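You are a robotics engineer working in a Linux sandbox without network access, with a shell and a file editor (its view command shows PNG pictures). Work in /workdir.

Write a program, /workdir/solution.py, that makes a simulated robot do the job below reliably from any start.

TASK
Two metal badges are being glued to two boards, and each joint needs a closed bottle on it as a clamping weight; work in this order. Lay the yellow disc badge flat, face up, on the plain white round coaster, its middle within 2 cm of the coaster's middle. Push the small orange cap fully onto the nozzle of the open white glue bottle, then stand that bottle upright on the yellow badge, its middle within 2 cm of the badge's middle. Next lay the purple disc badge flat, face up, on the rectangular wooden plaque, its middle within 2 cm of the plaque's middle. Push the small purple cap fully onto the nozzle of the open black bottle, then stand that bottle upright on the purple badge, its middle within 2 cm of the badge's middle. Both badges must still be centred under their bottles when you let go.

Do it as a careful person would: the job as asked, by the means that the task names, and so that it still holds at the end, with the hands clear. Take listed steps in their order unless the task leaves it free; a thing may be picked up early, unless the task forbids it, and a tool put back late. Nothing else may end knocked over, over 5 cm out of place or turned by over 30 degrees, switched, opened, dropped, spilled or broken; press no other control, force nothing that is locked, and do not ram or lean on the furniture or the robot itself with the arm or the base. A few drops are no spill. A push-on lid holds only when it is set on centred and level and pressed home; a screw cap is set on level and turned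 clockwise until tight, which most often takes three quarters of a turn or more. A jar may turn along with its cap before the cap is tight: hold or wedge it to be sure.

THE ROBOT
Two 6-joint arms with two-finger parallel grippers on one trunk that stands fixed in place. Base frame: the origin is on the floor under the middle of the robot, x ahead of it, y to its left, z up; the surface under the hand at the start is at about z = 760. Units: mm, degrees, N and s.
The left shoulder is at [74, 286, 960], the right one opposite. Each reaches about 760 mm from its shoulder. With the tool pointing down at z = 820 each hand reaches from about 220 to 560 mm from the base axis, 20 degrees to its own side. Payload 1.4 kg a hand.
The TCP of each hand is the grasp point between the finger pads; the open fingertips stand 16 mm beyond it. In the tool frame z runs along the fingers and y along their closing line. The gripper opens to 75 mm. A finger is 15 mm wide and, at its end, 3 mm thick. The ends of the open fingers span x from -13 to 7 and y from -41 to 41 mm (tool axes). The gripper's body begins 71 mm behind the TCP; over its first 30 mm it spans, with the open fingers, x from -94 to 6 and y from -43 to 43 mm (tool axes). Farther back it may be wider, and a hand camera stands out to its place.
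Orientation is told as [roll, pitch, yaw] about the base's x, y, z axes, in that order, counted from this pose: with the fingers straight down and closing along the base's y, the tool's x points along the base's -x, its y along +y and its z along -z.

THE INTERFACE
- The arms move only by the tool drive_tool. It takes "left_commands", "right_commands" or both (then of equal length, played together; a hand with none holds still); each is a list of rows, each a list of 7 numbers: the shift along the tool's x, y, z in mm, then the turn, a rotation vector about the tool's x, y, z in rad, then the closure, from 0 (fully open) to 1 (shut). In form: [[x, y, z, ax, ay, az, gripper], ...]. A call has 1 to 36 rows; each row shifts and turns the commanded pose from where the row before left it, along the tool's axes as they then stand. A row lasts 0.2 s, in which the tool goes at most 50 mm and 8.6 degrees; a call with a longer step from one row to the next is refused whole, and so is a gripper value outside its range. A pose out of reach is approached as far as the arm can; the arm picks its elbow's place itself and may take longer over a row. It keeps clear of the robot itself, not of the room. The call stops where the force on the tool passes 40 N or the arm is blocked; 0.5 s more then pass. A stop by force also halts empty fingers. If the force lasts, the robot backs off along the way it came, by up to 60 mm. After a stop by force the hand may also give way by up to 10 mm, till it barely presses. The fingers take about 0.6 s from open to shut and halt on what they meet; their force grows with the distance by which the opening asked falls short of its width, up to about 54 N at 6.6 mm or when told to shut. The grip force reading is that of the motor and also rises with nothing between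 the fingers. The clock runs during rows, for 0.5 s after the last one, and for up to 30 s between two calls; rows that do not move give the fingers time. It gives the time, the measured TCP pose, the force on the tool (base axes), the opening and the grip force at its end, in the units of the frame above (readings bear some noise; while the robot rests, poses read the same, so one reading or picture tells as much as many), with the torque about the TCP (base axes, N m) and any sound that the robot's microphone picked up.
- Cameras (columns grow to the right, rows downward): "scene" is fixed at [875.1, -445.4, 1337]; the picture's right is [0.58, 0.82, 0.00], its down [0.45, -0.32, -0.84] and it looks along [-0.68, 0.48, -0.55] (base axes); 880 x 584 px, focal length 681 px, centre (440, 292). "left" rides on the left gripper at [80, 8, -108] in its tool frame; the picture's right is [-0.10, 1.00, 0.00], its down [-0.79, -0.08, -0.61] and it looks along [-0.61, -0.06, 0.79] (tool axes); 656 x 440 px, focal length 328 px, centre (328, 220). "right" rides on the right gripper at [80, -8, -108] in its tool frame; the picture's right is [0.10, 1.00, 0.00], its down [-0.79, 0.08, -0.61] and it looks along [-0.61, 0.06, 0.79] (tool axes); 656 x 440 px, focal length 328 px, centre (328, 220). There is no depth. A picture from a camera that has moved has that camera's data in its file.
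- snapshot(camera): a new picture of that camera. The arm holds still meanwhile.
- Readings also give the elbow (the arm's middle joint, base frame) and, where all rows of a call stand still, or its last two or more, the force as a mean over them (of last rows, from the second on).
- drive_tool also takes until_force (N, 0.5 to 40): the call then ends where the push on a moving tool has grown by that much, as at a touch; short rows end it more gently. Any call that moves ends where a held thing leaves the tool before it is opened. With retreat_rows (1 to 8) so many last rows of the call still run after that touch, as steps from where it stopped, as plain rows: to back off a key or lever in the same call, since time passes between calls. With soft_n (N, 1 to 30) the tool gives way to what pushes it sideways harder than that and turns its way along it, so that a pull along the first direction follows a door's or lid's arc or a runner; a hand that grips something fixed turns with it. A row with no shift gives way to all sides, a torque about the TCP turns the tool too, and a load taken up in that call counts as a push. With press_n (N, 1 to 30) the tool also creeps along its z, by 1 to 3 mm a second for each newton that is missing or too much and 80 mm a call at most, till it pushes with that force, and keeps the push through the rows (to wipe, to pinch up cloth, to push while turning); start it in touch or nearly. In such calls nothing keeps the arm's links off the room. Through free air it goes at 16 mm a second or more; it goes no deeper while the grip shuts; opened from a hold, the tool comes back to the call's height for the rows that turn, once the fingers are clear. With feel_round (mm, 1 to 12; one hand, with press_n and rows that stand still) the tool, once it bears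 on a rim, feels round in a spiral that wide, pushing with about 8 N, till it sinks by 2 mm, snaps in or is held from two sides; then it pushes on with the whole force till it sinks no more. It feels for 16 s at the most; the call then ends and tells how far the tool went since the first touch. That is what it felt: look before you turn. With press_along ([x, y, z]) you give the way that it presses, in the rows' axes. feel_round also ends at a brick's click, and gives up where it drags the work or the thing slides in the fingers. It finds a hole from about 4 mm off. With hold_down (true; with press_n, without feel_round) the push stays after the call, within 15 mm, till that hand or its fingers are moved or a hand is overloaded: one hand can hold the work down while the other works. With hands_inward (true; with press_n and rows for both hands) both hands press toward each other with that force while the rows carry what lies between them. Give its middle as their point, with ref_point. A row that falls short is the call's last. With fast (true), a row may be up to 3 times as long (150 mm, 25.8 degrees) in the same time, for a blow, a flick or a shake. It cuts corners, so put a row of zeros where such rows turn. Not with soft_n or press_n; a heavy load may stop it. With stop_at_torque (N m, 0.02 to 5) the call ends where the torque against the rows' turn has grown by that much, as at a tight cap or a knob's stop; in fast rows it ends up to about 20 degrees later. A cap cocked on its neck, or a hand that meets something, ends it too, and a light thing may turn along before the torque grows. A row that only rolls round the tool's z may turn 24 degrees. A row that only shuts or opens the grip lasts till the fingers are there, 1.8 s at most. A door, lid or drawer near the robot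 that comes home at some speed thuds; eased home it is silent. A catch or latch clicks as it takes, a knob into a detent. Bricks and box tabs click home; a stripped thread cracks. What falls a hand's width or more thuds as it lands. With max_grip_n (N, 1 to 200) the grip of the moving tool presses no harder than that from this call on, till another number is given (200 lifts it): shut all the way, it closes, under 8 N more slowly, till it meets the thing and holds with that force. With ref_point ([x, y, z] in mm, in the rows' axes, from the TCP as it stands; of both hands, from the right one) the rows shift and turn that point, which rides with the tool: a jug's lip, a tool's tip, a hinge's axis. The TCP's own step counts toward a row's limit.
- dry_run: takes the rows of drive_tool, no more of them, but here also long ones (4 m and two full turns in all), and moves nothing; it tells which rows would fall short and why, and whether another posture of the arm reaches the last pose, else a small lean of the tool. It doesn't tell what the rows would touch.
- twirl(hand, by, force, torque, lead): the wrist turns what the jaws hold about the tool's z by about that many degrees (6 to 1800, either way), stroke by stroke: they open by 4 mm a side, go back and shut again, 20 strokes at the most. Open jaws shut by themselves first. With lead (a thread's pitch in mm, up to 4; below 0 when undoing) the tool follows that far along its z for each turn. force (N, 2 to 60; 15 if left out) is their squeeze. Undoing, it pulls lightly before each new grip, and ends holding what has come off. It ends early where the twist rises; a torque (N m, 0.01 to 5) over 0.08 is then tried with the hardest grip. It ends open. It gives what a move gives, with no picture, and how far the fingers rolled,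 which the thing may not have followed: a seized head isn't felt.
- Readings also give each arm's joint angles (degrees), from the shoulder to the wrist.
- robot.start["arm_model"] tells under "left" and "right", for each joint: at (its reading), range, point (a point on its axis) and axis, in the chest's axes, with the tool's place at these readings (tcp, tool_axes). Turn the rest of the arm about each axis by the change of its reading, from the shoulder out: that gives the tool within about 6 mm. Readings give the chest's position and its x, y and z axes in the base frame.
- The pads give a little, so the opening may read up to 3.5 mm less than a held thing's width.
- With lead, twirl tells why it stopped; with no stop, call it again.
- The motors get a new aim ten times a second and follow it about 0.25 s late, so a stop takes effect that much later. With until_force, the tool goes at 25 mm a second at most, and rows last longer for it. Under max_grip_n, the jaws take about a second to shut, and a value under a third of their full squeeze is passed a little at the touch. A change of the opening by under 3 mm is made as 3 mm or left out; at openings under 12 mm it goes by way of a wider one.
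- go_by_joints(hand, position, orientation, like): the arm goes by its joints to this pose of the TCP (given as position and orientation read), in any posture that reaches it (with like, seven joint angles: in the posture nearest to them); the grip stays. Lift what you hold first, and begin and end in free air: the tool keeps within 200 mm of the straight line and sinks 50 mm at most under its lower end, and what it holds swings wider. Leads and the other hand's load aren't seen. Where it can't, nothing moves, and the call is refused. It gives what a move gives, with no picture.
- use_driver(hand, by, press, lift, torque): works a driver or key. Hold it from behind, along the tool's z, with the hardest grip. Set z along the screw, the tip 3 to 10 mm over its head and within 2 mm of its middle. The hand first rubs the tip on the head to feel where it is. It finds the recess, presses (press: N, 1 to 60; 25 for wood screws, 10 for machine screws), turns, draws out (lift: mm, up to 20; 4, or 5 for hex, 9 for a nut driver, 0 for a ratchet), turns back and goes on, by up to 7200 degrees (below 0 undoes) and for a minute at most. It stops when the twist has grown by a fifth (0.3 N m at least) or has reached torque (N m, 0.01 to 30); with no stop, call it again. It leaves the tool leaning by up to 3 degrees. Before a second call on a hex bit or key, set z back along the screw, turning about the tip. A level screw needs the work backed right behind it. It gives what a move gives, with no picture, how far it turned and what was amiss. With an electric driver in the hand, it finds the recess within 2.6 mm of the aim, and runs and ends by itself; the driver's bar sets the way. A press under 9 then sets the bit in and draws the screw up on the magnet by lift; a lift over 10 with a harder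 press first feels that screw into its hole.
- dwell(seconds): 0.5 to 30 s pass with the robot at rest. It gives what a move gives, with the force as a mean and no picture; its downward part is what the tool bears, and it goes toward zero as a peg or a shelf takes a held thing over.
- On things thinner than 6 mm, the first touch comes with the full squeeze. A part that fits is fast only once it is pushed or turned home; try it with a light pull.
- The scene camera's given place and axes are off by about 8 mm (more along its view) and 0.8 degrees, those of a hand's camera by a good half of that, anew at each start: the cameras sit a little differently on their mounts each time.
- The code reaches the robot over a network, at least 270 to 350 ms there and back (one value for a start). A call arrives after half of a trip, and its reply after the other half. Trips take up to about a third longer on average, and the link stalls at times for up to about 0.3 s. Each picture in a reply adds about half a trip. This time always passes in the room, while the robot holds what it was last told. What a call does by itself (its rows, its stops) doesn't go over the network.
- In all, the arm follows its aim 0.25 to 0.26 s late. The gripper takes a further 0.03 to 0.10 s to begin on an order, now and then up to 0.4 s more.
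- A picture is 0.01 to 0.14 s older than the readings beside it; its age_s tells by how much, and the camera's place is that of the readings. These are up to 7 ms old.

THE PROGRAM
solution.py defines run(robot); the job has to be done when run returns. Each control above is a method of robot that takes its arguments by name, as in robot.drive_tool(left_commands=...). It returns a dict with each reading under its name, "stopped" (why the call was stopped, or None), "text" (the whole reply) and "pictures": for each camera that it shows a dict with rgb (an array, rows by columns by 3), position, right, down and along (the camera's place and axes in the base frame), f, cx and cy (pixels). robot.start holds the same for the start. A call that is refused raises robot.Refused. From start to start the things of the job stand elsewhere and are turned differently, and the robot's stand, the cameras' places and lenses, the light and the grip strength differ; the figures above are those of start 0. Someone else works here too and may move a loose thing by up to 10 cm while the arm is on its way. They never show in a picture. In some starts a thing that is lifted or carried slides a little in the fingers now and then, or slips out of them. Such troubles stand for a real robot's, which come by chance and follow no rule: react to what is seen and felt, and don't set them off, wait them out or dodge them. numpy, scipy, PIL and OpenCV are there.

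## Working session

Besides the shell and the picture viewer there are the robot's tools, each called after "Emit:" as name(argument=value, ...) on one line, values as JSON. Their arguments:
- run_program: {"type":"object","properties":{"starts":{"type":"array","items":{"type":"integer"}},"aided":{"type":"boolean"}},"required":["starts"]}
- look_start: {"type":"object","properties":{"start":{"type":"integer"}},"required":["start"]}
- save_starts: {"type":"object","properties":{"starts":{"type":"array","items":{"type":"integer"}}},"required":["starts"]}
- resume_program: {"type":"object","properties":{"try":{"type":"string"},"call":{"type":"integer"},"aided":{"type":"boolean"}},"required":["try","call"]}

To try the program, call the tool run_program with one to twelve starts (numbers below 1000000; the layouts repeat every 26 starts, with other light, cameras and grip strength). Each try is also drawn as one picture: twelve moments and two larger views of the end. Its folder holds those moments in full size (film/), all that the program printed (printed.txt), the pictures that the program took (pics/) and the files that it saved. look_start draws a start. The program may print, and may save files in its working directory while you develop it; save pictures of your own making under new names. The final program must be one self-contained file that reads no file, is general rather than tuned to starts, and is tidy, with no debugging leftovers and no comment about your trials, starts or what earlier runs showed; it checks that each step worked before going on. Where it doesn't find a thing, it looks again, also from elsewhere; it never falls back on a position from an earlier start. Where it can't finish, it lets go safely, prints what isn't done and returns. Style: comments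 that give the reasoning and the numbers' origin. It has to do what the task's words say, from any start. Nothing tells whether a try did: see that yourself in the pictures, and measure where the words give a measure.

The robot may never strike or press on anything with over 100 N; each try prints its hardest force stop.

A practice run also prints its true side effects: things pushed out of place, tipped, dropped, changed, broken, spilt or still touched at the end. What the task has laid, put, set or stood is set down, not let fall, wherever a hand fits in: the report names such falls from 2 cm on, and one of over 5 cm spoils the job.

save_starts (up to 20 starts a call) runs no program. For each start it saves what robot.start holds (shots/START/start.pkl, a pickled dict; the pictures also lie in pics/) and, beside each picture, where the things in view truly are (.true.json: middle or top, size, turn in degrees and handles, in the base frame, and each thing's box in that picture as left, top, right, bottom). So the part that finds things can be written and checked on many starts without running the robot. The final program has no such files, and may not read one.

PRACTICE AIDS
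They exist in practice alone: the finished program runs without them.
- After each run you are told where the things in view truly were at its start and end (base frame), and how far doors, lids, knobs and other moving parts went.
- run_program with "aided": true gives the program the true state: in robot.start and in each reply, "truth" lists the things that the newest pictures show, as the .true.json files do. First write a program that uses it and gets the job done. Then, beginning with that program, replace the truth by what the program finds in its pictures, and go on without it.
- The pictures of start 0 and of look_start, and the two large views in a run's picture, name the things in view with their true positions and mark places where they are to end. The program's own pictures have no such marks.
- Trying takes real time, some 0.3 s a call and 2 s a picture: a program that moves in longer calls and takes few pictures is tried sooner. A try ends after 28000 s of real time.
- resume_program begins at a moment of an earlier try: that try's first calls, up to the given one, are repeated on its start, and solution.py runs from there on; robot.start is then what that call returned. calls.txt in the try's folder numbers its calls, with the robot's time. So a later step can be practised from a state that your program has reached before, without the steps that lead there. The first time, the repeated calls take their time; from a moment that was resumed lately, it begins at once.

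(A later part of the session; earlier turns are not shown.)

```bash
cd /workdir && cat src/c_world.py src/d_arm.py
```

```text
# ---------------------------------------------------- what is known to be where

# The part of the table that either hand can get at: x from, x to, y from, y to.
WORK_AREA = (170.0, 720.0, -560.0, 600.0)


# Offsets of the joints explain an arm's error up to a rest of this size (mm, rad),
# which is another one once the joints have turned by about POSTURE_SCALE.
POSTURE_REST = np.array([2.5] * 3 + [0.009] * 3)
POSTURE_SCALE = np.radians(50)


class World:
    """A Kalman filter over the cameras' pose errors and each thing's x, y and heading.

    A camera's error is a shift and a turn; for a hand, six joint offsets follow,
    from which its error in another posture is foreseen."""

    def __init__(self):
        self.slots = {"left": 0, "right": 12, "scene": 24}
        self.things = {name: Thing(name, 30 + 3 * i) for i, name in enumerate(THINGS)}
        self.state = np.zeros(30 + 3 * len(THINGS))
        # The scene camera is said to be off by 8 mm and 0.8 degrees.
        self.variance = np.diag(np.r_[np.zeros(24), [7.0] * 3, [0.01] * 3, [100.0, 100.0, 1.0] * len(THINGS)] ** 2)

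    def add_arm(self, hand, slope):
        """A hand is said to be off by "some millimetres and mostly 2 to 6 degrees"."""
        span = slice(self.slots[hand], self.slots[hand] + 12)
        causes = np.vstack([np.eye(6), np.linalg.inv(slope)]) * ([6.0] * 3 + [0.045] * 3)
        self.variance[span, span] = causes @ causes.T
        self.doubt(span.start, POSTURE_REST)

    def foresee(self, hand, before, after, travel, arrived=False):
        """A hand's error after its joints have turned by `travel`, given the arm's two slopes."""
        slot, keep = self.slots[hand], np.exp(-travel / POSTURE_SCALE)
        step = np.eye(len(self.state))
        step[slot:slot + 6, slot:slot + 12] = np.c_[keep * np.eye(6), after - keep * before]
        state = step @ self.state
        if arrived:
            self.state, self.variance = state, step @ self.variance @ step.T
            self.doubt(slot, POSTURE_REST * np.sqrt(1 - keep ** 2))
        return state[slot:slot + 6]

    def error(self, camera):
        return self.state[self.slots[camera]:][:6]

    def offsets(self, hand):
        return self.state[self.slots[hand] + 6:][:6]

    def corrected(self, camera, read):
        return read.moved(self.error(camera)[:3], self.error(camera)[3:])

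    def doubt(self, slot, spread):
        index = np.arange(slot, slot + len(spread))
        self.variance[index, index] += np.square(spread)

    def spread(self, slot, count):
        return np.sqrt(np.diag(self.variance)[slot:slot + count])

    def place(self, thing):
        return self.state[thing.slot:thing.slot + 2].copy()

    def pose(self, thing):
        return thing.resting(*self.state[thing.slot:thing.slot + 3], thing.lying, thing.floor)

    def standing(self):
        return [thing for thing in self.things.values() if thing.known and thing.loose()]

    def put(self, thing, place, heading=0.0, lying=False, spread=40.0):
        """Give a thing a new place, of which the filter is to know nothing else."""
        span = slice(thing.slot, thing.slot + 3)
        self.state[span] = *place, heading
        self.variance[span, :] = self.variance[:, span] = 0
        self.doubt(thing.slot, [spread, spread, 0.5])
        thing.known, thing.lying = True, lying
        thing.floor = self.floor_at(place, thing)

    def distance(self, thing, points):
        """The level distance of points from a thing's footprint; below 0 inside."""
        x, y, heading = self.state[thing.slot:thing.slot + 3]
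        local = (np.asarray(points)[..., :2] - [x, y]) @ turn(heading * UP)[:2, :2]
        if thing.kind == "plaque" or thing.lying:
            beyond = np.abs(local) - ([thing.height / 2, thing.radius] if thing.lying else [65, 45])
            return np.linalg.norm(np.maximum(beyond, 0), axis=-1) + np.minimum(beyond.max(-1), 0)
        return np.linalg.norm(local, axis=-1) - thing.radius

    def floor_at(self, place, thing):
        """The height at which a thing would rest there: boards carry all, badges carry bottles."""
        carriers = {"coaster": (), "plaque": (), "badge": ("coaster", "plaque")}.get(
            thing.kind, ("coaster", "plaque", "badge"))
        return max([TABLE_Z] + [other.top() for other in self.standing()
                                if other.kind in carriers and self.distance(other, place) < 0])

    def absorb(self, camera, view, read, mount, matches):
        """Update the filter from matched outlines; gives the things that have been moved."""
        slot, moved = self.slots[camera], []

        def solve(variance):
            prior, state = np.linalg.inv(variance), self.state.copy()
            for _ in range(4):
                carrier = read.moved(state[slot:slot + 3], state[slot + 3:slot + 6])
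                view.pose = carrier * mount
                stiffness, pull = prior.copy(), prior @ (self.state - state)
                cost = (self.state - state) @ pull
                for thing, match in matches.items():
                    x, y, heading = state[thing.slot:thing.slot + 3]
                    points = thing.resting(x, y, heading, thing.lying, thing.floor).carry(match.points)
                    misses = ((match.targets - view.project(points)[0]) * match.normals).sum(1)
                    gradient = view.gradient(points, match.normals)
                    slope = np.zeros((len(points), len(state)))
                    slope[:, slot:slot + 6] = -np.c_[gradient, np.cross(points - carrier.p, gradient)]
                    slope[:, thing.slot:thing.slot + 2] = gradient[:, :2]
                    if thing.kind == "plaque" or thing.lying:
                        slope[:, thing.slot + 2] = np.cross(points - [x, y, 0], gradient)[:, 2]
                    stiffness += slope.T @ (slope * match.weights[:, None])
                    pull += slope.T @ (match.weights * misses)
                    cost += match.weights @ misses ** 2
                state += np.linalg.solve(stiffness, pull)
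            return cost, state, stiffness

        def freed(thing):
            variance = self.variance.copy()
            variance[thing.slot + np.arange(3), thing.slot + np.arange(3)] += np.square([60, 60, 0.5])
            return variance

        for thing in matches:
            self.doubt(thing.slot, [0.4, 0.4, 0.003])      # what the shapes are off by; keeps the filter humble
        cost, state, stiffness = solve(self.variance)
        # A thing has been moved if letting it go explains the picture far better (5 sigma).
        while cost > 25 and len(moved) < len(matches):
            trials = {thing: solve(freed(thing)) for thing in matches if thing not in moved}
            thing = min(trials, key=lambda thing: trials[thing][0])
            if cost - trials[thing][0] < 25:
                break
            moved.append(thing)
            self.variance, (cost, state, stiffness) = freed(thing), trials[thing]
        variance = np.linalg.inv(stiffness)
        self.state, self.variance = state, (variance + variance.T) / 2
        view.pose = self.corrected(camera, read) * mount
        return moved

    def find(self, camera, view, thing, cover, middle, radius, lying):
        """Search the table round `middle` by colour, then prove the best places by their outline."""
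        step = max(3.0, min(thing.radius / 3, 8.0))
        offsets = np.arange(-radius, radius + step, step)
        grid = np.stack(np.meshgrid(offsets, offsets), -1).reshape(-1, 2)
        grid = grid[np.hypot(*grid.T) <= radius + step] + middle
        grid = grid[((grid > WORK_AREA[::2]) & (grid < WORK_AREA[1::2])).all(1)]
        headings = [self.state[thing.slot + 2] if thing.known else 0.0]
        if (thing.kind == "plaque" or lying) and not thing.known:
            headings = np.arange(0, 2 * np.pi if lying and thing.kind == "bottle" else np.pi, np.pi / 12)
        floor = thing.floor if thing.known else TABLE_Z
        groups = [probes(thing, thing.resting(*middle, heading, lying, floor), view.pose.p) for heading in headings]
        # A few probes sort out most places cheaply.
        colour, points, _ = groups[0][0]
        shifts = np.c_[grid - middle, np.zeros(len(grid))]
        keep = colour_scores(view, [(colour, points[::4], True)], shifts, cover) > 0.1 if len(grid) else []
        if not np.any(keep):
            return None
        grid, shifts = grid[keep], shifts[keep]
        scores = np.array([colour_scores(view, group, shifts, cover) for group in groups])
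        camera_spread = self.spread(self.slots[camera], 6)
        best = None
        for _ in range(3):
            turned, spot = np.unravel_index(scores.argmax(), scores.shape)
            if scores[turned, spot] < (0.3 if best is None else 0.9 * best.colour):
                break
            # The middle of the plateau round the peak is steadier than the peak.
            near = np.hypot(*(grid - grid[spot]).T) < 1.5 * thing.radius
            place = grid[near & (scores[turned] > 0.9 * scores[turned, spot])].mean(0)
            scores[:, near] = 0
            match = self.prove(view, thing, cover, place, headings[turned], lying, camera_spread, 1.2 * step)
            if match and (best is None or match.merit > best.merit):
                best = match
        return best

    def prove(self, view, thing, cover, place, heading, lying, camera_spread, miss):
        """Fit the thing's outline at a place that is good to `miss` mm; None if it isn't there."""
        guess = thing.resting(*place, heading, lying, self.floor_at(place, thing))
        away = length(guess.p - view.pose.p)
        tilt = camera_spread[3:5].max() + 0.005
        spread = np.array([15, 15, 1 + camera_spread[2] + away * tilt, tilt, tilt, 0.2])
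        match = fit_outline(view, thing.outline, guess, spread, cover, np.clip(miss * view.focal / away, 3, 12))
        if match is None:
            return None
        match.colour = colour_scores(view, probes(thing, match.pose, view.pose.p), np.zeros((1, 3)), cover)[0]
        match.merit = match.colour * match.support * np.sqrt(match.seen)
        match.lying, match.heading = lying, heading + match.change[5]
        match.place = match.pose.carry(UP * thing.height / 2 * lying)[:2]
        plausible = (np.abs(match.change / spread) < 3.5).all()
        return match if plausible and match.seen > 0.4 and match.support > 0.6 and match.colour > 0.35 else None


# ------------------------------------------------------------------ the arms

# Each joint is a spring with dry friction.  Both were measured, from the shoulder
# out: how far a joint trails its command in a slow move (taken 15 % short, so that
# corrections do not overshoot), and how far it gives under load (N mm per rad).
FRICTION = np.radians([0.23, 0.33, 0.5, 0.42, 0.3, 0.3])
STIFFNESS = np.array([80e3, 80e3, 80e3, 10e3, 10e3, 10e3])
BRISK, STEADY, SLOW = 45.0, 24.0, 6.0       # mm a row; 50 are allowed


def stated_pose(picture):
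    return Pose(picture["position"], nearest_rotation([picture["right"], picture["down"], picture["along"]]))


class Arm:
    """One arm: moves in the corrected frame, grips, and knows where its camera sits."""

    def __init__(self, robot, world, hand):
        self.robot, self.world, self.hand = robot, world, hand
        self.linkage = Linkage(robot.start, hand)
        self.angles = self.linkage.rest
        self.slope = self.linkage.slope(self.angles)
        world.add_arm(hand, self.slope)
        self.note(robot.start)
        self.command = self.read            # where the rows have left the commanded pose
        self.sag = np.zeros(6)              # the joints' lag without friction
        self.closure = 1 - min(self.opening / FULL_OPENING, 1)
        self.held = None
        self.stated_mount = self.mount = self.read.inverse() * stated_pose(robot.start["pictures"][hand])

    def note(self, reply):
        def reading(name):
            return reply[f"{self.hand}_{name}"]

        axes = Rotation.from_euler("xyz", reading("orientation"), degrees=True).as_matrix() @ FINGERS_DOWN
        self.arrive(Pose(reading("position"), axes), np.radians(reading("joint angles"))[self.linkage.used])
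        self.opening = reading("gripper_width")
        self.force = np.array(reply.get(f"{self.hand}_mean force", reading("wrist_force")))

    def arrive(self, read, rough_angles):
        angles = self.linkage.solve(read, rough_angles)     # finer than the angles' own readings
        angles = rough_angles if angles is None else angles
        slope = self.linkage.slope(angles)
        self.world.foresee(self.hand, self.slope, slope, length(angles - self.angles), arrived=True)
        self.read, self.angles, self.slope = read, angles, slope

    @property
    def tool(self):
        return self.world.corrected(self.hand, self.read)

    def parts(self):
        """The whole arm and what it holds, as convex parts."""
        tool, ball = self.tool, 42 * block((-1, 1), (-1, 1), (-1, 1))
        _, joints, _ = self.linkage.forward(self.angles)
        links = [np.vstack([joints[i] + ball, joints[i + 1] + ball]) for i in range(3)]
        return links + [tool.carry(part) for part in self.hand_parts()]

    def hand_parts(self):
        return gripper_parts(self.opening) + CAMERA_AND_WRIST + self.load_parts()

    def load_parts(self):
        return [self.held.in_hand.carry(part) for part in self.held.parts()] if self.held else []

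    def find_mount(self, picture):
        """Find where the camera really sits, from the outline of the open fingers."""
        view = View(picture, self.stated_mount)
        steps = np.linspace(0.1, 0.9, 5)[:, None, None]
        points, ways = [], []
        for side in (-1, 1):
            corners = ((FINGER_OUTLINE + [0, self.opening / 2, 0]) * [1, side, 1])[::side]
            points.append((corners[:-1] * (1 - steps) + corners[1:] * steps).reshape(-1, 3))
            ways.append(np.tile(np.diff(corners, axis=0), (len(steps), 1)))
        points = np.vstack(points)
        along = view.project(points + 0.01 * np.vstack(ways))[0] - view.project(points)[0]
        normals = along[:, ::-1] * [-1, 1] / np.linalg.norm(along, axis=1)[:, None]
        # The mount is off by 3 to 4.5 mm on each axis (one sigma): search to 4 sigma, dark inside.
        shifts = block(np.arange(-16, 17, 2), np.arange(-16, 17, 2), np.arange(-16, 17, 4))
        pixels = view.project((shifts @ view.pose.axes.T)[:, None] + points)[0]
        grey = cv2.GaussianBlur(view.smooth.mean(2), (0, 0), 1.3)
        score = np.clip(sample(grey, pixels + 3 * normals) - sample(grey, pixels - 3 * normals), -30, 50).mean(1)
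        fit = fit_outline(view, lambda _, pose: (pose.carry(points), normals),
                          Pose(view.pose.axes @ shifts[score.argmax()]), np.array([3.0] * 3 + [0.005] * 3),
                          view.cover([], 0), 5.0, dark_inside=True)
        if fit:
            self.mount = fit.pose.inverse() * self.stated_mount
        return fit is not None and fit.support > 0.75

    def joints_for(self, goal, angles):
        """The joint readings at which the tool will truly be at `goal`, or None."""
        error = self.world.error(self.hand)
        for _ in range(2):
            angles = self.linkage.solve(goal.moved(-error[:3], -error[3:]), angles)
            if angles is None:
                return None
            error = self.world.foresee(self.hand, self.slope, self.linkage.slope(angles), length(angles - self.angles))
        return angles

    def send(self, rows, **options):
        for first in range(0, len(rows), 36):
            reply = self.robot.drive_tool(**{f"{self.hand}_commands": rows[first:first + 36]}, **options)
            self.note(reply)
            if reply["stopped"] or "short" in reply["text"]:
                # The robot has then moved its commanded pose to the measured one.
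                self.command, self.sag = self.read, np.zeros(6)
                raise Setback(f"{self.hand} arm: {reply['stopped'] or 'a move fell short'}")
        return reply

    def drive(self, legs, still=0):
        """Take the commanded pose through (joint angles, mm a row) in straight lines."""
        rows = []
        for angles, pace in legs:
            start, end = self.command, self.linkage.forward(angles)[0]
            # Counting a radian as 320 mm keeps a brisk row under the 8.6 degrees allowed.
            count = int(max(length(end.p - start.p), 320 * length(turn_of(end.axes @ start.axes.T))) / pace) + 1
            for k in range(1, count + 1):
                pose = start.towards(end, k / count)
                step, self.command = self.command.inverse() * pose, pose
                rows.append([*map(float, step.p), *map(float, turn_of(step.axes)), self.closure])
        return self.send(rows + [[0.0] * 6 + [self.closure]] * still)

    def move(self, *goals, pace=BRISK, touching=False):
        """Go through true poses, the last 12 mm slowly, leading each joint by its friction."""
        start = goals[-2] if len(goals) > 1 else self.tool
        legs = [(goal, pace) for goal in goals[:-1]]
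        rest = max(length(goals[-1].p - start.p), 320 * length(turn_of(goals[-1].axes @ start.axes.T)))
        if rest > 20:
            legs.append((start.towards(goals[-1], 1 - 12 / rest), pace))
        angles, commands = self.angles, []
        for goal, pace in legs + [(goals[-1], min(pace, SLOW))]:
            before, angles = angles, self.joints_for(goal, angles)
            if angles is None:
                raise Setback(f"{self.hand} arm: out of reach")
            way = np.clip((angles - before) / 0.002, -1, 1)     # 0.002 rad is under 1 mm at the tool
            commands.append((angles + self.sag + FRICTION * way, pace))
        start_angles = self.angles
        self.drive(commands)
        if not touching:
            lag = commands[-1][0] - self.angles
            slid = (np.abs(way) == 1) & (way * (self.angles - start_angles) > 0.004)
            self.sag = np.where(slid, lag - FRICTION * way, np.clip(self.sag, lag - FRICTION, lag + FRICTION))

    def miss(self, goal):
        """How far the tool is from a pose, taken 30 mm from the TCP."""
        tool = self.tool
        return np.hypot(length(goal.p - tool.p), 30 * length(turn_of(goal.axes @ tool.axes.T)))

    def settle(self, goal, tolerance, pace=STEADY):
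        for _ in range(4):
            if self.miss(goal) < tolerance:
                return
            self.move(goal, pace=pace)

    def press(self, goal, point, force):
        """At `goal`, bear straight down on a point with about this force.

        The wrist is so soft that merely commanding a lower pose would push along the
        line through the wrist.  So each joint is wound up by its share of the load."""
        angles = self.joints_for(goal, self.angles)
        if angles is None:
            raise Setback(f"{self.hand} arm: out of reach")
        push = -force * UP
        torques = self.linkage.slope(angles + self.world.offsets(self.hand)).T @ np.r_[push, np.cross(point - goal.p, push)]
        self.drive([(angles + self.sag + torques / STIFFNESS, SLOW)], still=3)

    def relax(self):
        """Take the tension out of the joints, so that the hand stays put when the fingers move."""
        self.drive([(self.angles + self.sag, SLOW)])

    def fingers(self, opening, force=None):
        self.closure = float(1 - opening / FULL_OPENING)
        self.send([[0.0] * 6 + [self.closure]] * (3 if force else 1), **({"max_grip_n": force} if force else {}))
```

```bash
cd /workdir && cat src/e_rig.py src/f_job.py && cat devwrap.py build.py replay.py dev.py
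```

```text
# ------------------------------------------------------- looking and planning

class Rig:
    """The robot with its two arms, and the world as its cameras have shown it."""

    def __init__(self, robot):
        self.robot, self.world = robot, World()
        self.things = self.world.things
        self.arms = {hand: Arm(robot, self.world, hand) for hand in HANDS}
        self.views = {}

    def snapshot(self, camera):
        return self.robot.snapshot(camera=camera)["pictures"][camera]

    def look(self, camera, picture=None):
        """Take a picture and learn all that it shows; gives the things that were found in it."""
        world, arm = self.world, self.arms.get(camera)
        picture = picture or self.snapshot(camera)
        read, mount = stated_pose(picture), Pose()
        if arm:
            read, mount = read * arm.stated_mount.inverse(), arm.mount
            arm.arrive(read, arm.angles)
        view = self.views[camera] = View(picture, mount)
        view.sort_colours()
        view.robot = view.cover(gripper_parts(arm.opening) if arm else [], 2)
        if arm and arm.held:
            self.watch_load(arm, view)
            view.robot = np.minimum(view.robot, view.cover(arm.load_parts(), 4))
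        view.pose = world.corrected(camera, read) * mount
        others = [part for other in self.arms.values() if other is not arm for part in other.parts()]
        view.robot = np.minimum(view.robot, view.cover(others, 4))

        # Things are first sought where they are believed to be.  That corrects the
        # camera's pose, so a second round finds more; the last seeks what is lost.
        seen = set()
        for stage in ("near", "again", "anywhere"):
            matches = {}
            for thing in self.things.values():
                if thing in seen or not thing.loose():
                    continue
                if stage == "anywhere" and thing.known and self.is_gone(camera, view, thing):
                    thing.known = False
                if thing.known != (stage == "anywhere"):
                    match = self.seek(camera, view, thing)
                    if match:
                        matches[thing] = match
            if matches:
                for thing, match in matches.items():
                    if not thing.known:
                        world.put(thing, match.place, match.heading, match.lying)
                world.absorb(camera, view, read, mount, matches)
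                seen |= set(matches)
                for thing in world.standing():
                    thing.floor = world.floor_at(world.place(thing), thing)
        return seen

    def cover_for(self, view, thing):
        """What hides a thing: the robot, and all things but those that it could rest on."""
        parts = [self.world.pose(other).carry(part) for other in self.world.standing()
                 if other is not thing and other.top() > thing.floor + thing.height / 4 for part in other.parts()]
        return np.minimum(view.robot, view.cover(parts, 3))

    def doubt_at(self, camera, view, thing):
        """How far off a thing's place may seem from this camera, in mm (one sigma)."""
        sight = self.world.pose(thing).p - view.pose.p
        spread = self.world.spread(self.world.slots[camera], 6)
        return length([*self.world.spread(thing.slot, 2), *spread[:3], *(spread[3:] * length(sight))])

    def seek(self, camera, view, thing):
        world, cover = self.world, self.cover_for(view, thing)
        if thing.known:
            radius = min(10 + 1.5 * self.doubt_at(camera, view, thing), 70)
            return world.find(camera, view, thing, cover, world.place(thing), radius, thing.lying)
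        middle = np.reshape(WORK_AREA, (2, 2)).mean(1)
        stances = (False, True) if thing.kind in ("cap", "bottle") and thing.touched else (False,)
        matches = [world.find(camera, view, thing, cover, middle, 650, lying) for lying in stances]
        return max(filter(None, matches), key=lambda match: match.merit, default=None)

    def is_gone(self, camera, view, thing):
        """Whether a thing's place is in plain sight and shows nothing of its colour."""
        cover = self.cover_for(view, thing)
        groups = probes(thing, self.world.pose(thing), view.pose.p)
        inner = np.vstack([points for _, points, inside in groups if inside])
        shifts = block((-4, 0, 4), (-4, 0, 4), (0,))
        return view.visible(inner, cover)[1].mean() > 0.8 and colour_scores(view, groups, shifts, cover).max() < 0.25

    def watch_load(self, arm, view):
        """Follow a held thing in the fingers; the view's pose is in tool axes here."""
        thing = arm.held
        fit = fit_outline(view, thing.outline, thing.in_hand, np.array([3, 0.5, 3, 0.01, 0.06, 0.01]), view.robot, 5.0)
        arm.last_fit = fit

    def clearance(self, tool, points, spared):
        """The gap between points that ride with the tool and the things that stand about."""
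        points = tool.carry(points)
        return min([100.0] + [np.hypot(np.maximum(self.world.distance(thing, points), 0),
                                       np.maximum(points[:, 2] - thing.top(), 0)).min()
                              for thing in self.world.standing() if thing not in spared])

    def rate(self, arm, poses, points, spared):
        """What speaks against working at these poses, in mm of missing room; None if it can't be done."""
        room = min(self.clearance(pose, points, spared) for pose in poses)
        if room < 5:
            return None
        cost, angles = max(0, 25 - room), arm.linkage.rest
        for pose in poses:
            angles = arm.joints_for(pose, angles)
            if angles is None or arm.linkage.slack(angles) < np.radians(5) or angles[2] < np.radians(22):
                return None
        return cost + 20 * max(0, np.radians(45) - angles[2])

    def best_heading(self, arm, spot, poses_for, points, spared):
        """(cost, heading) of the best way for an arm to face a spot, or None."""
        best = None
        for swing in np.radians([0, 12, -12, 24, -24, 36, -36, 50, -50, 65, -65, 80, -80]):
            if best and best[0] < 10 * abs(swing):
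                break
            heading = arm.linkage.heading_to(spot) + swing
            cost = self.rate(arm, poses_for(heading), points, spared)
            if cost is not None and (best is None or cost + 10 * abs(swing) < best[0]):
                best = (cost + 10 * abs(swing), heading)
        return best

    def travel(self, arm, goal, spared=()):
        """Go to a pose on the lowest route that keeps clear of everything."""
        start, points = arm.tool, surface_points(arm.hand_parts())
        need = min(25, self.clearance(start, points, spared), self.clearance(goal, points, spared)) - 3
        routes = [[goal]] + [[start.moved((z - start.p[2]) * UP), goal.moved((z - goal.p[2]) * UP), goal]
                             for z in np.arange(max(start.p[2], goal.p[2]), TABLE_Z + 330, 25)]
        for route in routes:
            poses = [a.towards(b, part) for a, b in zip([start] + route, route)
                     for part in np.linspace(0, 1, 3 + int(length(b.p - a.p) / 20))[1:]]
            if all(self.clearance(pose, points, spared) >= need for pose in poses):
                return arm.move(*route, pace=STEADY if arm.held else BRISK)
        raise Setback(f"{arm.hand} arm: no free way")

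    def park(self, arm):
        """Take a hand up and out to its own side, where it hides little and is out of the way."""
        heading = np.radians(25 if arm.hand == "left" else -25)
        spot = arm.linkage.points[0] * [1, 1, 0] + 250 * level(heading) + (TABLE_Z + 260) * UP
        if length(arm.tool.p - spot) > 40:
            self.travel(arm, Pose(spot, tool_axes(heading, np.radians(15))))
# -------------------------------------------------------------------- the job

# How each kind of thing is taken.
#   leans:   of the tool, in degrees, the best first.  A badge needs the flat of the fingertips;
#            a cap is pushed most safely with the wrist right above it (10 degrees); over a
#            bottle, the gripper's body needs 30 degrees to clear the cap.
#   tip:     the fingertips' height over the thing's foot; on a cap they must clear the collar.
#   ahead:   how far the thing's axis is ahead of the fingertips' corner, mid-pad.
#   opening: of the fingers, on the way in and out.   force: of the grip.
#   hover:   how far back and up the hand takes its close look.
GRIPS = {
    "badge": SimpleNamespace(leans=(15, 22, 30, 38), tip=0.0, ahead=3.5, opening=70, force=20, hover=(10, 45)),
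    "cap": SimpleNamespace(leans=(13, 17, 22, 28, 35), tip=7.0, ahead=4.5, opening=45, force=40, hover=(10, 50)),
    "bottle": SimpleNamespace(leans=(30, 38, 46), tip=70.0, ahead=6.0, opening=75, force=25, hover=(65, 25)),
}
# badge, board, cap, bottle, in the task's order
JOINTS = (("yellow badge", "coaster", "orange cap", "white bottle"),
          ("purple badge", "plaque", "purple cap", "black bottle"))


def in_hand_pose(kind, lean):
    """Where an upright thing is meant to be in the fingers, in tool axes."""
    axes = tool_axes(0, lean).T
    return Pose(FINGERTIP + axes @ [GRIPS[kind].ahead, 0, -GRIPS[kind].tip], axes)


def holding(in_hand, foot, heading):
    """The tool's pose at which a thing in the fingers is upright with its foot at a point."""
    return Pose(foot, turn(heading * UP)) * in_hand.inverse()


def hovering(kind, pose, heading):
    back, up = GRIPS[kind].hover
    return pose.moved(up * UP - back * level(heading))


class Job(Rig):

    def top_of(self, thing):
        """Where the foot of what is put on a thing belongs; on a bottle, the cap's."""
        return np.r_[self.world.place(thing), thing.floor + (COLLAR_Z if thing.kind == "bottle" else thing.height)]

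    def plan_end(self, arm, thing, in_hand, foot, spared):
        points = surface_points(gripper_parts(GRIPS[thing.kind].opening) + CAMERA_AND_WRIST)

        def poses(heading):
            pose = holding(in_hand, foot, heading)
            return [hovering(thing.kind, pose, heading), pose]

        return self.best_heading(arm, foot, poses, points, spared)

    def plan(self, thing, target):
        plans = []
        foot = self.world.pose(thing).p
        for arm in self.arms.values():
            for rank, lean in enumerate(GRIPS[thing.kind].leans):
                in_hand = in_hand_pose(thing.kind, np.radians(lean))
                take = self.plan_end(arm, thing, in_hand, foot, [thing])
                put = take and self.plan_end(arm, thing, in_hand, self.top_of(target), self.stack(target) + [thing])
                if put:
                    plans.append((take[0] + put[0] + 4 * rank, arm, in_hand, take[1]))
        if not plans:
            raise Setback(f"no hand can take the {thing.name} to the {target.name}")
        return min(plans, key=lambda plan: plan[0])[1:]

    def stack(self, thing):
        """A thing and those it rests on."""
        return [thing] + [other for other in self.world.standing() if other is not thing
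                          and other.top() <= thing.floor and self.world.distance(other, self.world.place(thing)) < 0]

    def see(self, arm, thing):
        before = self.world.place(thing)
        if thing not in self.look(arm.hand):
            raise Setback(f"the {thing.name} is not where it was")
        if length(self.world.place(thing) - before) > 15:
            raise Setback(f"the {thing.name} has been moved")

    def take(self, arm, thing, in_hand, heading):
        grip = GRIPS[thing.kind]

        def pose(up=0.0):
            return holding(in_hand, self.world.pose(thing).p + up * UP, heading)

        arm.fingers(grip.opening)
        self.travel(arm, hovering(thing.kind, pose(), heading))
        self.see(arm, thing)
        above = 4.0 if thing.kind == "badge" else 0.0
        arm.move(pose(above), pace=STEADY)
        self.see(arm, thing)
        arm.settle(pose(above), 1.0)
        if above:
            self.lower(arm, pose())
        arm.relax()
        arm.fingers(0, grip.force)
        if not -4.5 < arm.opening - 2 * thing.radius < 2.5:
            arm.fingers(grip.opening)
            raise Setback(f"the fingers missed the {thing.name}")
        # The pads centre the thing and square it up; the rest stays as it was seen.
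        seen = arm.tool.inverse() * self.world.pose(thing)
        lean = np.arctan2(-seen.axes[0, 2], -seen.axes[2, 2])
        thing.in_hand = Pose(seen.p * [1, 0, 1], tool_axes(0, lean).T)
        arm.held, thing.holder, thing.touched = thing, arm, True
        self.look(arm.hand)
        arm.move(arm.tool.moved(25 * UP), pace=12)
        self.look(arm.hand)

    def lower(self, arm, pose):
        """Go down to a pose and on, 2 mm at a time, until something holds the hand up."""
        for depth in (1.5, 3.5, 5.5, 7.5):
            goal = pose.moved(-depth * UP)
            arm.move(goal, pace=SLOW, touching=True)
            if arm.tool.p[2] - goal.p[2] > 1.2:
                return

    def let_go(self, arm, heading):
        thing, grip = arm.held, GRIPS[arm.held.kind]
        foot = (arm.tool * thing.in_hand).p
        arm.relax()
        arm.fingers(min(2 * thing.radius + 16, FULL_OPENING))
        arm.held = thing.holder = None
        self.world.put(thing, foot[:2], spread=8)
        if thing.kind == "bottle":
            arm.fingers(grip.opening)
        arm.move(hovering(thing.kind, arm.tool, heading), pace=STEADY)

    def set_down(self, arm, target):
        thing = arm.held
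        spared = self.stack(target)
        way = self.plan_end(arm, thing, thing.in_hand, self.top_of(target), spared)
        if way is None:
            raise Setback(f"the {target.name} is out of reach")
        heading = way[1]

        def pose(up=0.0, back=0.0):
            return holding(thing.in_hand, self.top_of(target) + up * UP - back * level(heading), heading)

        self.travel(arm, pose(22))
        self.see(arm, target)
        arm.settle(pose(6), 1.5)
        self.look(arm.hand)
        arm.settle(pose(4), 1.5)
        self.lower(arm, pose())
        self.let_go(arm, heading)
        self.look(arm.hand)

    def push_on(self, arm, bottle):
        cap = arm.held
        way = self.plan_end(arm, cap, cap.in_hand, self.top_of(bottle), [bottle])
        if way is None:
            raise Setback(f"the {bottle.name} is out of reach")
        heading = way[1]

        def pose(up=0.0):
            return holding(cap.in_hand, self.top_of(bottle) + up * UP, heading)

        tip = NOZZLE_Z - COLLAR_Z
        self.travel(arm, pose(tip + 25))
        self.see(arm, bottle)
        arm.settle(pose(tip + 10), 1.5)
        self.see(arm, bottle)
        arm.settle(pose(tip + 4), 0.8)
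        self.look(arm.hand)
        for up in (tip - 1, tip - 5, tip - 9, tip - 13, tip - 16, tip - 19, 0):
            arm.move(pose(up), pace=SLOW, touching=True)
            if arm.tool.p[2] - pose(up).p[2] > 2.5:
                break
        self.look(arm.hand)
        for force in (3, 6, 9, 12, 15, 18, 22, 26, 30, 15, 0):
            here = pose().moved((arm.tool.p[2] - pose().p[2]) * UP)
            arm.press(here, self.top_of(bottle), force)
            if force in (12, 30):
                self.snapshot(arm.hand)
        arm.relax()
        arm.fingers(35)
        arm.held = cap.holder = None
        cap.bottle, bottle.cap = bottle, cap
        arm.move(hovering("cap", arm.tool, heading), pace=STEADY)
        self.look(arm.hand)

    def bring(self, thing, target):
        arm, in_hand, heading = self.plan(thing, target)
        for other in self.arms.values():
            if other is not arm:
                self.park(other)
        self.take(arm, thing, in_hand, heading)
        (self.push_on if thing.kind == "cap" else self.set_down)(arm, target)

    def work(self):
        pictures = self.robot.start["pictures"]
        for hand, arm in self.arms.items():
            arm.find_mount(pictures[hand])
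        for camera in ("scene",) + HANDS:
            self.look(camera, pictures[camera])
        for names in JOINTS:
            badge, board, cap, bottle = (self.things[name] for name in names)
            self.bring(badge, board)
            self.bring(cap, bottle)
            self.bring(bottle, badge)
        for arm in self.arms.values():
            self.park(arm)


def run(robot):
    Job(robot).work()
# ---- development wrapper
import pickle as _pk, traceback as _tb, time as _tm
_plain_run=run
_NAMES={'blank coaster':'coaster','glue bottle':'white bottle','resin bottle':'black bottle','wooden plaque':'plaque','glue bottle cap':'orange cap','resin bottle cap':'purple cap'}
class _Log:
    def __init__(s,robot): s.r=robot; s.start=robot.start; s.Refused=robot.Refused; s.log=[]; s.add('start',{},robot.start)
    def add(s,name,kw,out):
        o=dict(out); o['pictures']={c:{k:v for k,v in p.items() if k!='rgb'} for c,p in out.get('pictures',{}).items()}
        s.log.append((name,kw,o))
    def __getattr__(s,name):
        def f(**kw):
            try: out=getattr(s.r,name)(**kw)
            except s.r.Refused as e: s.log.append((name,kw,{'refused':str(e),'text':''})); raise
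            s.add(name,kw,out); return out
        return f
def run(robot):
    L=_Log(robot)
    try: _plain_run(L)
    except BaseException: _tb.print_exc(file=__import__('sys').stdout); raise
    finally: _pk.dump(L.log,open('log.pkl','wb'))
from dev import *
s=source()
if 'final' not in sys.argv: s+='\n\n'+open('devwrap.py').read()
open('solution.py','w').write(s); print(len(s.splitlines()),'lines')
"""Replay a logged try through the solution that ran (or src with --src); prints what it did and saw."""
from dev import *
from PIL import Image
import traceback
np.set_printoptions(precision=1,suppress=True,linewidth=200)
NAMES={'blank coaster':'coaster','glue bottle':'white bottle','resin bottle':'black bottle','wooden plaque':'plaque','glue bottle cap':'orange cap','resin bottle cap':'purple cap'}
class End(BaseException): pass
class Fake:
    class Refused(Exception): pass
    def __init__(s,d,verbose=True):
        s.d=d; s.log=pickle.load(open(d+'/log.pkl','rb')); s.i=0; s.truth={}; s.verbose=verbose
        s.files=sorted(glob.glob(d+'/pics/*.png')); s.start=s.fill(0); s.job=None
    def fill(s,i):
        o=dict(s.log[i][2]); o['pictures']={c:dict(p) for c,p in o.get('pictures',{}).items()}
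        for c,p in o['pictures'].items():
            f=s.d+'/pics/%03d_%s.png'%(i,c)
            if not os.path.exists(f): f=[x for x in s.files if x.endswith(c+'.png') and np.allclose(json.load(open(x[:-3]+'json'))['position'],p['position'],atol=.06)][0]
            p['rgb']=np.array(Image.open(f).convert('RGB'))
        for t in o.get('truth') or []:
            k=NAMES.get(t['name'])
            if t['name']=='badge blank':
                old={n:np.hypot(*(np.array(s.truth[n]['centre'])-t['centre'])[:2]) for n in ('yellow badge','purple badge') if n in s.truth}
                if i==0:
                    ys=sorted(x['centre'][1] for x in o['truth'] if x['name']=='badge blank'); k='yellow badge' if t['centre'][1]==ys[-1] else 'purple badge'
                else: k=min(old,key=old.get)
            if k: s.truth[k]=dict(t,at=i)
        return o
    def __getattr__(s,name):
        def f(**kw):
            s.i+=1
            if s.i>=len(s.log): raise End('log ended')
            n,k,o=s.log[s.i]
            if n!=name or set(k)!=set(kw) or k.get('camera')!=kw.get('camera'): raise End(f'diverged at {s.i}: {n} {list(k)} vs {name} {list(kw)}')
            if 'refused' in o: raise s.Refused(o['refused'])
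            return s.fill(s.i)
        return f
def replay(d,src=False,show=(),quiet=False,hook=None):
    ns={}; code=source() if src else open(d+'/solution.py').read().split('# ---- development wrapper')[0]
    exec(compile(code,'sol','exec'),ns); F=Fake(d); rec=spy(ns['World']); ims=[]
    Arm,Rig=ns['Arm'],ns['Rig']; P=(lambda *a:None) if quiet else print
    def caller():
        return '/'.join(f.name for f in traceback.extract_stack() if f.filename=='sol' and f.name not in('run','work','send','drive','bring','look'))
    om=Arm.move; goal={}
    def move(self,*g,**k): goal[self]=g[-1]; return om(self,*g,**k)
    Arm.move=move
    osend=Arm.send
    def send(self,rows,**k):
        before=self.tool
        try: return osend(self,rows,**k)
        finally:
            o=F.log[min(F.i,len(F.log)-1)][2]; g=goal.pop(self,None); t=self.tool
            extra=[l for l in o['text'].split('\n') if not l.startswith(('t:','left_','right_','chest','left j','right j','truth'))]
            P(f"{F.i:3d} {self.hand[0]} t{o.get('t',0):.0f} n{len(rows)} {caller()} tcp",t.p,*(('miss',t.p-g.p,np.degrees(ns['turn_of'](t.axes@g.axes.T))) if g else ('went',t.p-before.p)),'F',self.force,'w',self.opening,*[e[:200] for e in extra])
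    Arm.send=send
    olook=Rig.look
    def look(self,camera,*a,**k):
        rec.clear(); seen=olook(self,camera,*a,**k); moved=rec.pop('moved',None); w=self.world; v=self.views[camera]
        E={t.name:w.place(t)-F.truth[t.name]['centre'][:2] for t in w.standing() if t.name in F.truth}
        arm=self.arms.get(camera); txt=''
        if arm and arm.held:
            h=arm.held; pose=arm.tool*h.in_hand
            if h.name in F.truth and F.truth[h.name]['at']==F.i:
                txt+=f" HELD err {pose.carry([0,0,{'cap':13.3,'badge':3,'bottle':72}[h.kind]])-F.truth[h.name]['centre']} tilt true {F.truth[h.name].get('tilt')} est {np.degrees(np.arccos(pose.axes[2,2])):.1f}"
            f=getattr(arm,'last_fit',None)
            if f: txt+=f" fit {f.change*[1,1,1,57,57,57]} sup {f.support:.2f} seen {f.seen:.2f}"
        P(f"{F.i:3d} LOOK {camera} {caller()} err",w.error(camera)*[1,1,1,57,57,57],*(['MOVED',moved] if moved else []),' '.join(f"{''.join(x[0] for x in t.name.split())+t.name[-1]}{E.get(t.name,w.place(t))}{'' if t not in rec else '' if rec[t].support>.85 else '(%.2f)'%rec[t].support}" for t in self.things.values() if t in seen),txt,*(['UNKNOWN',u] if (u:=[t.name for t in self.things.values() if not t.known]) else []))
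        if hook: hook(ns,self,F,camera,seen,rec)
        if F.i in show:
            im=overlay(self,v,F.fill(F.i)['pictures'][camera]['rgb'],rec,1.5 if len(show)>2 else 2); cv2.putText(im,str(F.i),(5,25),0,0.9,(0,255,255),2); ims.append(im)
        return seen
    Rig.look=look
    try: ns['run'](F)
    except End as e: print(e)
    except Exception: traceback.print_exc()
    if ims:
        from show import grid; grid(ims,2 if len(ims)>1 else 1,'pics/v.png')
if __name__=='__main__':
    d=glob.glob('runs/%03d_*'%int(sys.argv[1]))[0]
    replay(d,'--src' in sys.argv,[int(a) for a in sys.argv[2:] if a.isdigit()],'-q' in sys.argv)
import glob,pickle,sys,os,time,json
def source(): return '\n\n'.join(open(f).read().rstrip('\n')+'\n' for f in sorted(glob.glob('/workdir/src/*.py')))
import numpy as np,cv2
def overlay(rig,view,rgb,matches=None,sc=3):
    im=cv2.resize((255*(rgb[:,:,::-1]/255)**.7).astype(np.uint8),None,fx=sc,fy=sc,interpolation=cv2.INTER_CUBIC)
    def dot(u,col,r=1): cv2.circle(im,tuple(np.clip(np.round(((u+0.5)*sc-0.5)*16),-1e6,1e6).astype(int).tolist()),int(16*r),col,-1,cv2.LINE_AA,4)
    items=[[rig.world.pose(t).carry(p) for p in t.parts()] for t in rig.world.standing()]
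    for a in rig.arms.values():
        if a.held: items.append([a.tool.carry(p) for p in a.load_parts()])
    for parts in items:
        P,N=view.outline(parts)
        for u in view.project(P)[0] if len(P) else []: dot(u,(0,255,0),0.9)
    for t,m in (matches or {}).items():
        for u,w in zip(m.targets,m.weights): dot(u,(0,0,255) if w>0.3 else (255,0,0),0.9)
    return im
def crop_at(im,u,half,sc=3):
    x,y=((u+.5)*sc).astype(int); im=np.pad(im,((half,half),(half,half),(0,0))); x=np.clip(x,0,im.shape[1]-2*half); y=np.clip(y,0,im.shape[0]-2*half)
    return im[y:y+2*half,x:x+2*half].copy()
def spy(World):
    rec={}
    old=World.absorb
    def absorb(self,camera,view,read,mount,matches):
        rec.update(matches); moved=old(self,camera,view,read,mount,matches)
        if moved: rec.setdefault('moved',[]).extend(t.name for t in moved)
        return moved
    World.absorb=absorb
    return rec
```

```bash
cd /workdir && ls runs; d=$(ls -d runs/008*); ls $d; ls $d/pics | head -50; head -40 $d/calls.txt
```

```text
004_start4
005_start4
006_start0
007_start4
008_start4
calls.txt
film
film.png
log.pkl
pics
printed.txt
solution.py
000_left.json
000_left.png
000_right.json
000_right.png
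000_scene.json
000_scene.png
005_left.json
005_left.png
007_left.json
007_left.png
018_left.json
018_left.png
020_left.json
020_left.png
023_left.json
023_left.png
026_left.json
026_left.png
034_left.json
034_left.png
038_left.json
038_left.png
040_left.json
040_left.png
049_left.json
049_left.png
051_left.json
051_left.png
054_left.json
054_left.png
058_left.json
058_left.png
065_left.json
065_left.png
074_left.json
074_left.png
081_left.json
081_left.png
088_left.json
088_left.png
096_left.json
096_left.png
100_left.json
100_left.png
102_left.json
102_left.png
107_left.json
107_left.png
109_left.json
109_left.png
1 4.6 s drive_tool
2 5.9 s drive_tool
3 8.2 s drive_tool
4 8.6 s snapshot
5 10.7 s drive_tool
6 11.0 s snapshot
7 12.4 s drive_tool
8 13.7 s drive_tool
9 15.2 s drive_tool
10 16.9 s drive_tool
11 18.6 s drive_tool
12 19.8 s drive_tool
13 23.5 s drive_tool
14 23.9 s snapshot
15 26.1 s drive_tool
16 26.5 s snapshot
17 29.0 s drive_tool
18 29.4 s snapshot
19 31.6 s drive_tool
20 32.7 s drive_tool
21 33.0 s snapshot
22 34.4 s drive_tool
23 35.7 s drive_tool
24 36.9 s drive_tool
25 39.1 s drive_tool
26 40.9 s drive_tool
27 41.3 s snapshot
28 44.0 s drive_tool
29 46.3 s drive_tool
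30 46.7 s snapshot
31 48.7 s drive_tool
32 49.0 s snapshot
33 50.4 s drive_tool
34 51.7 s drive_tool
35 53.0 s drive_tool
36 54.1 s drive_tool
37 55.1 s drive_tool
38 57.4 s drive_tool
39 57.8 s snapshot
40 59.7 s drive_tool
```

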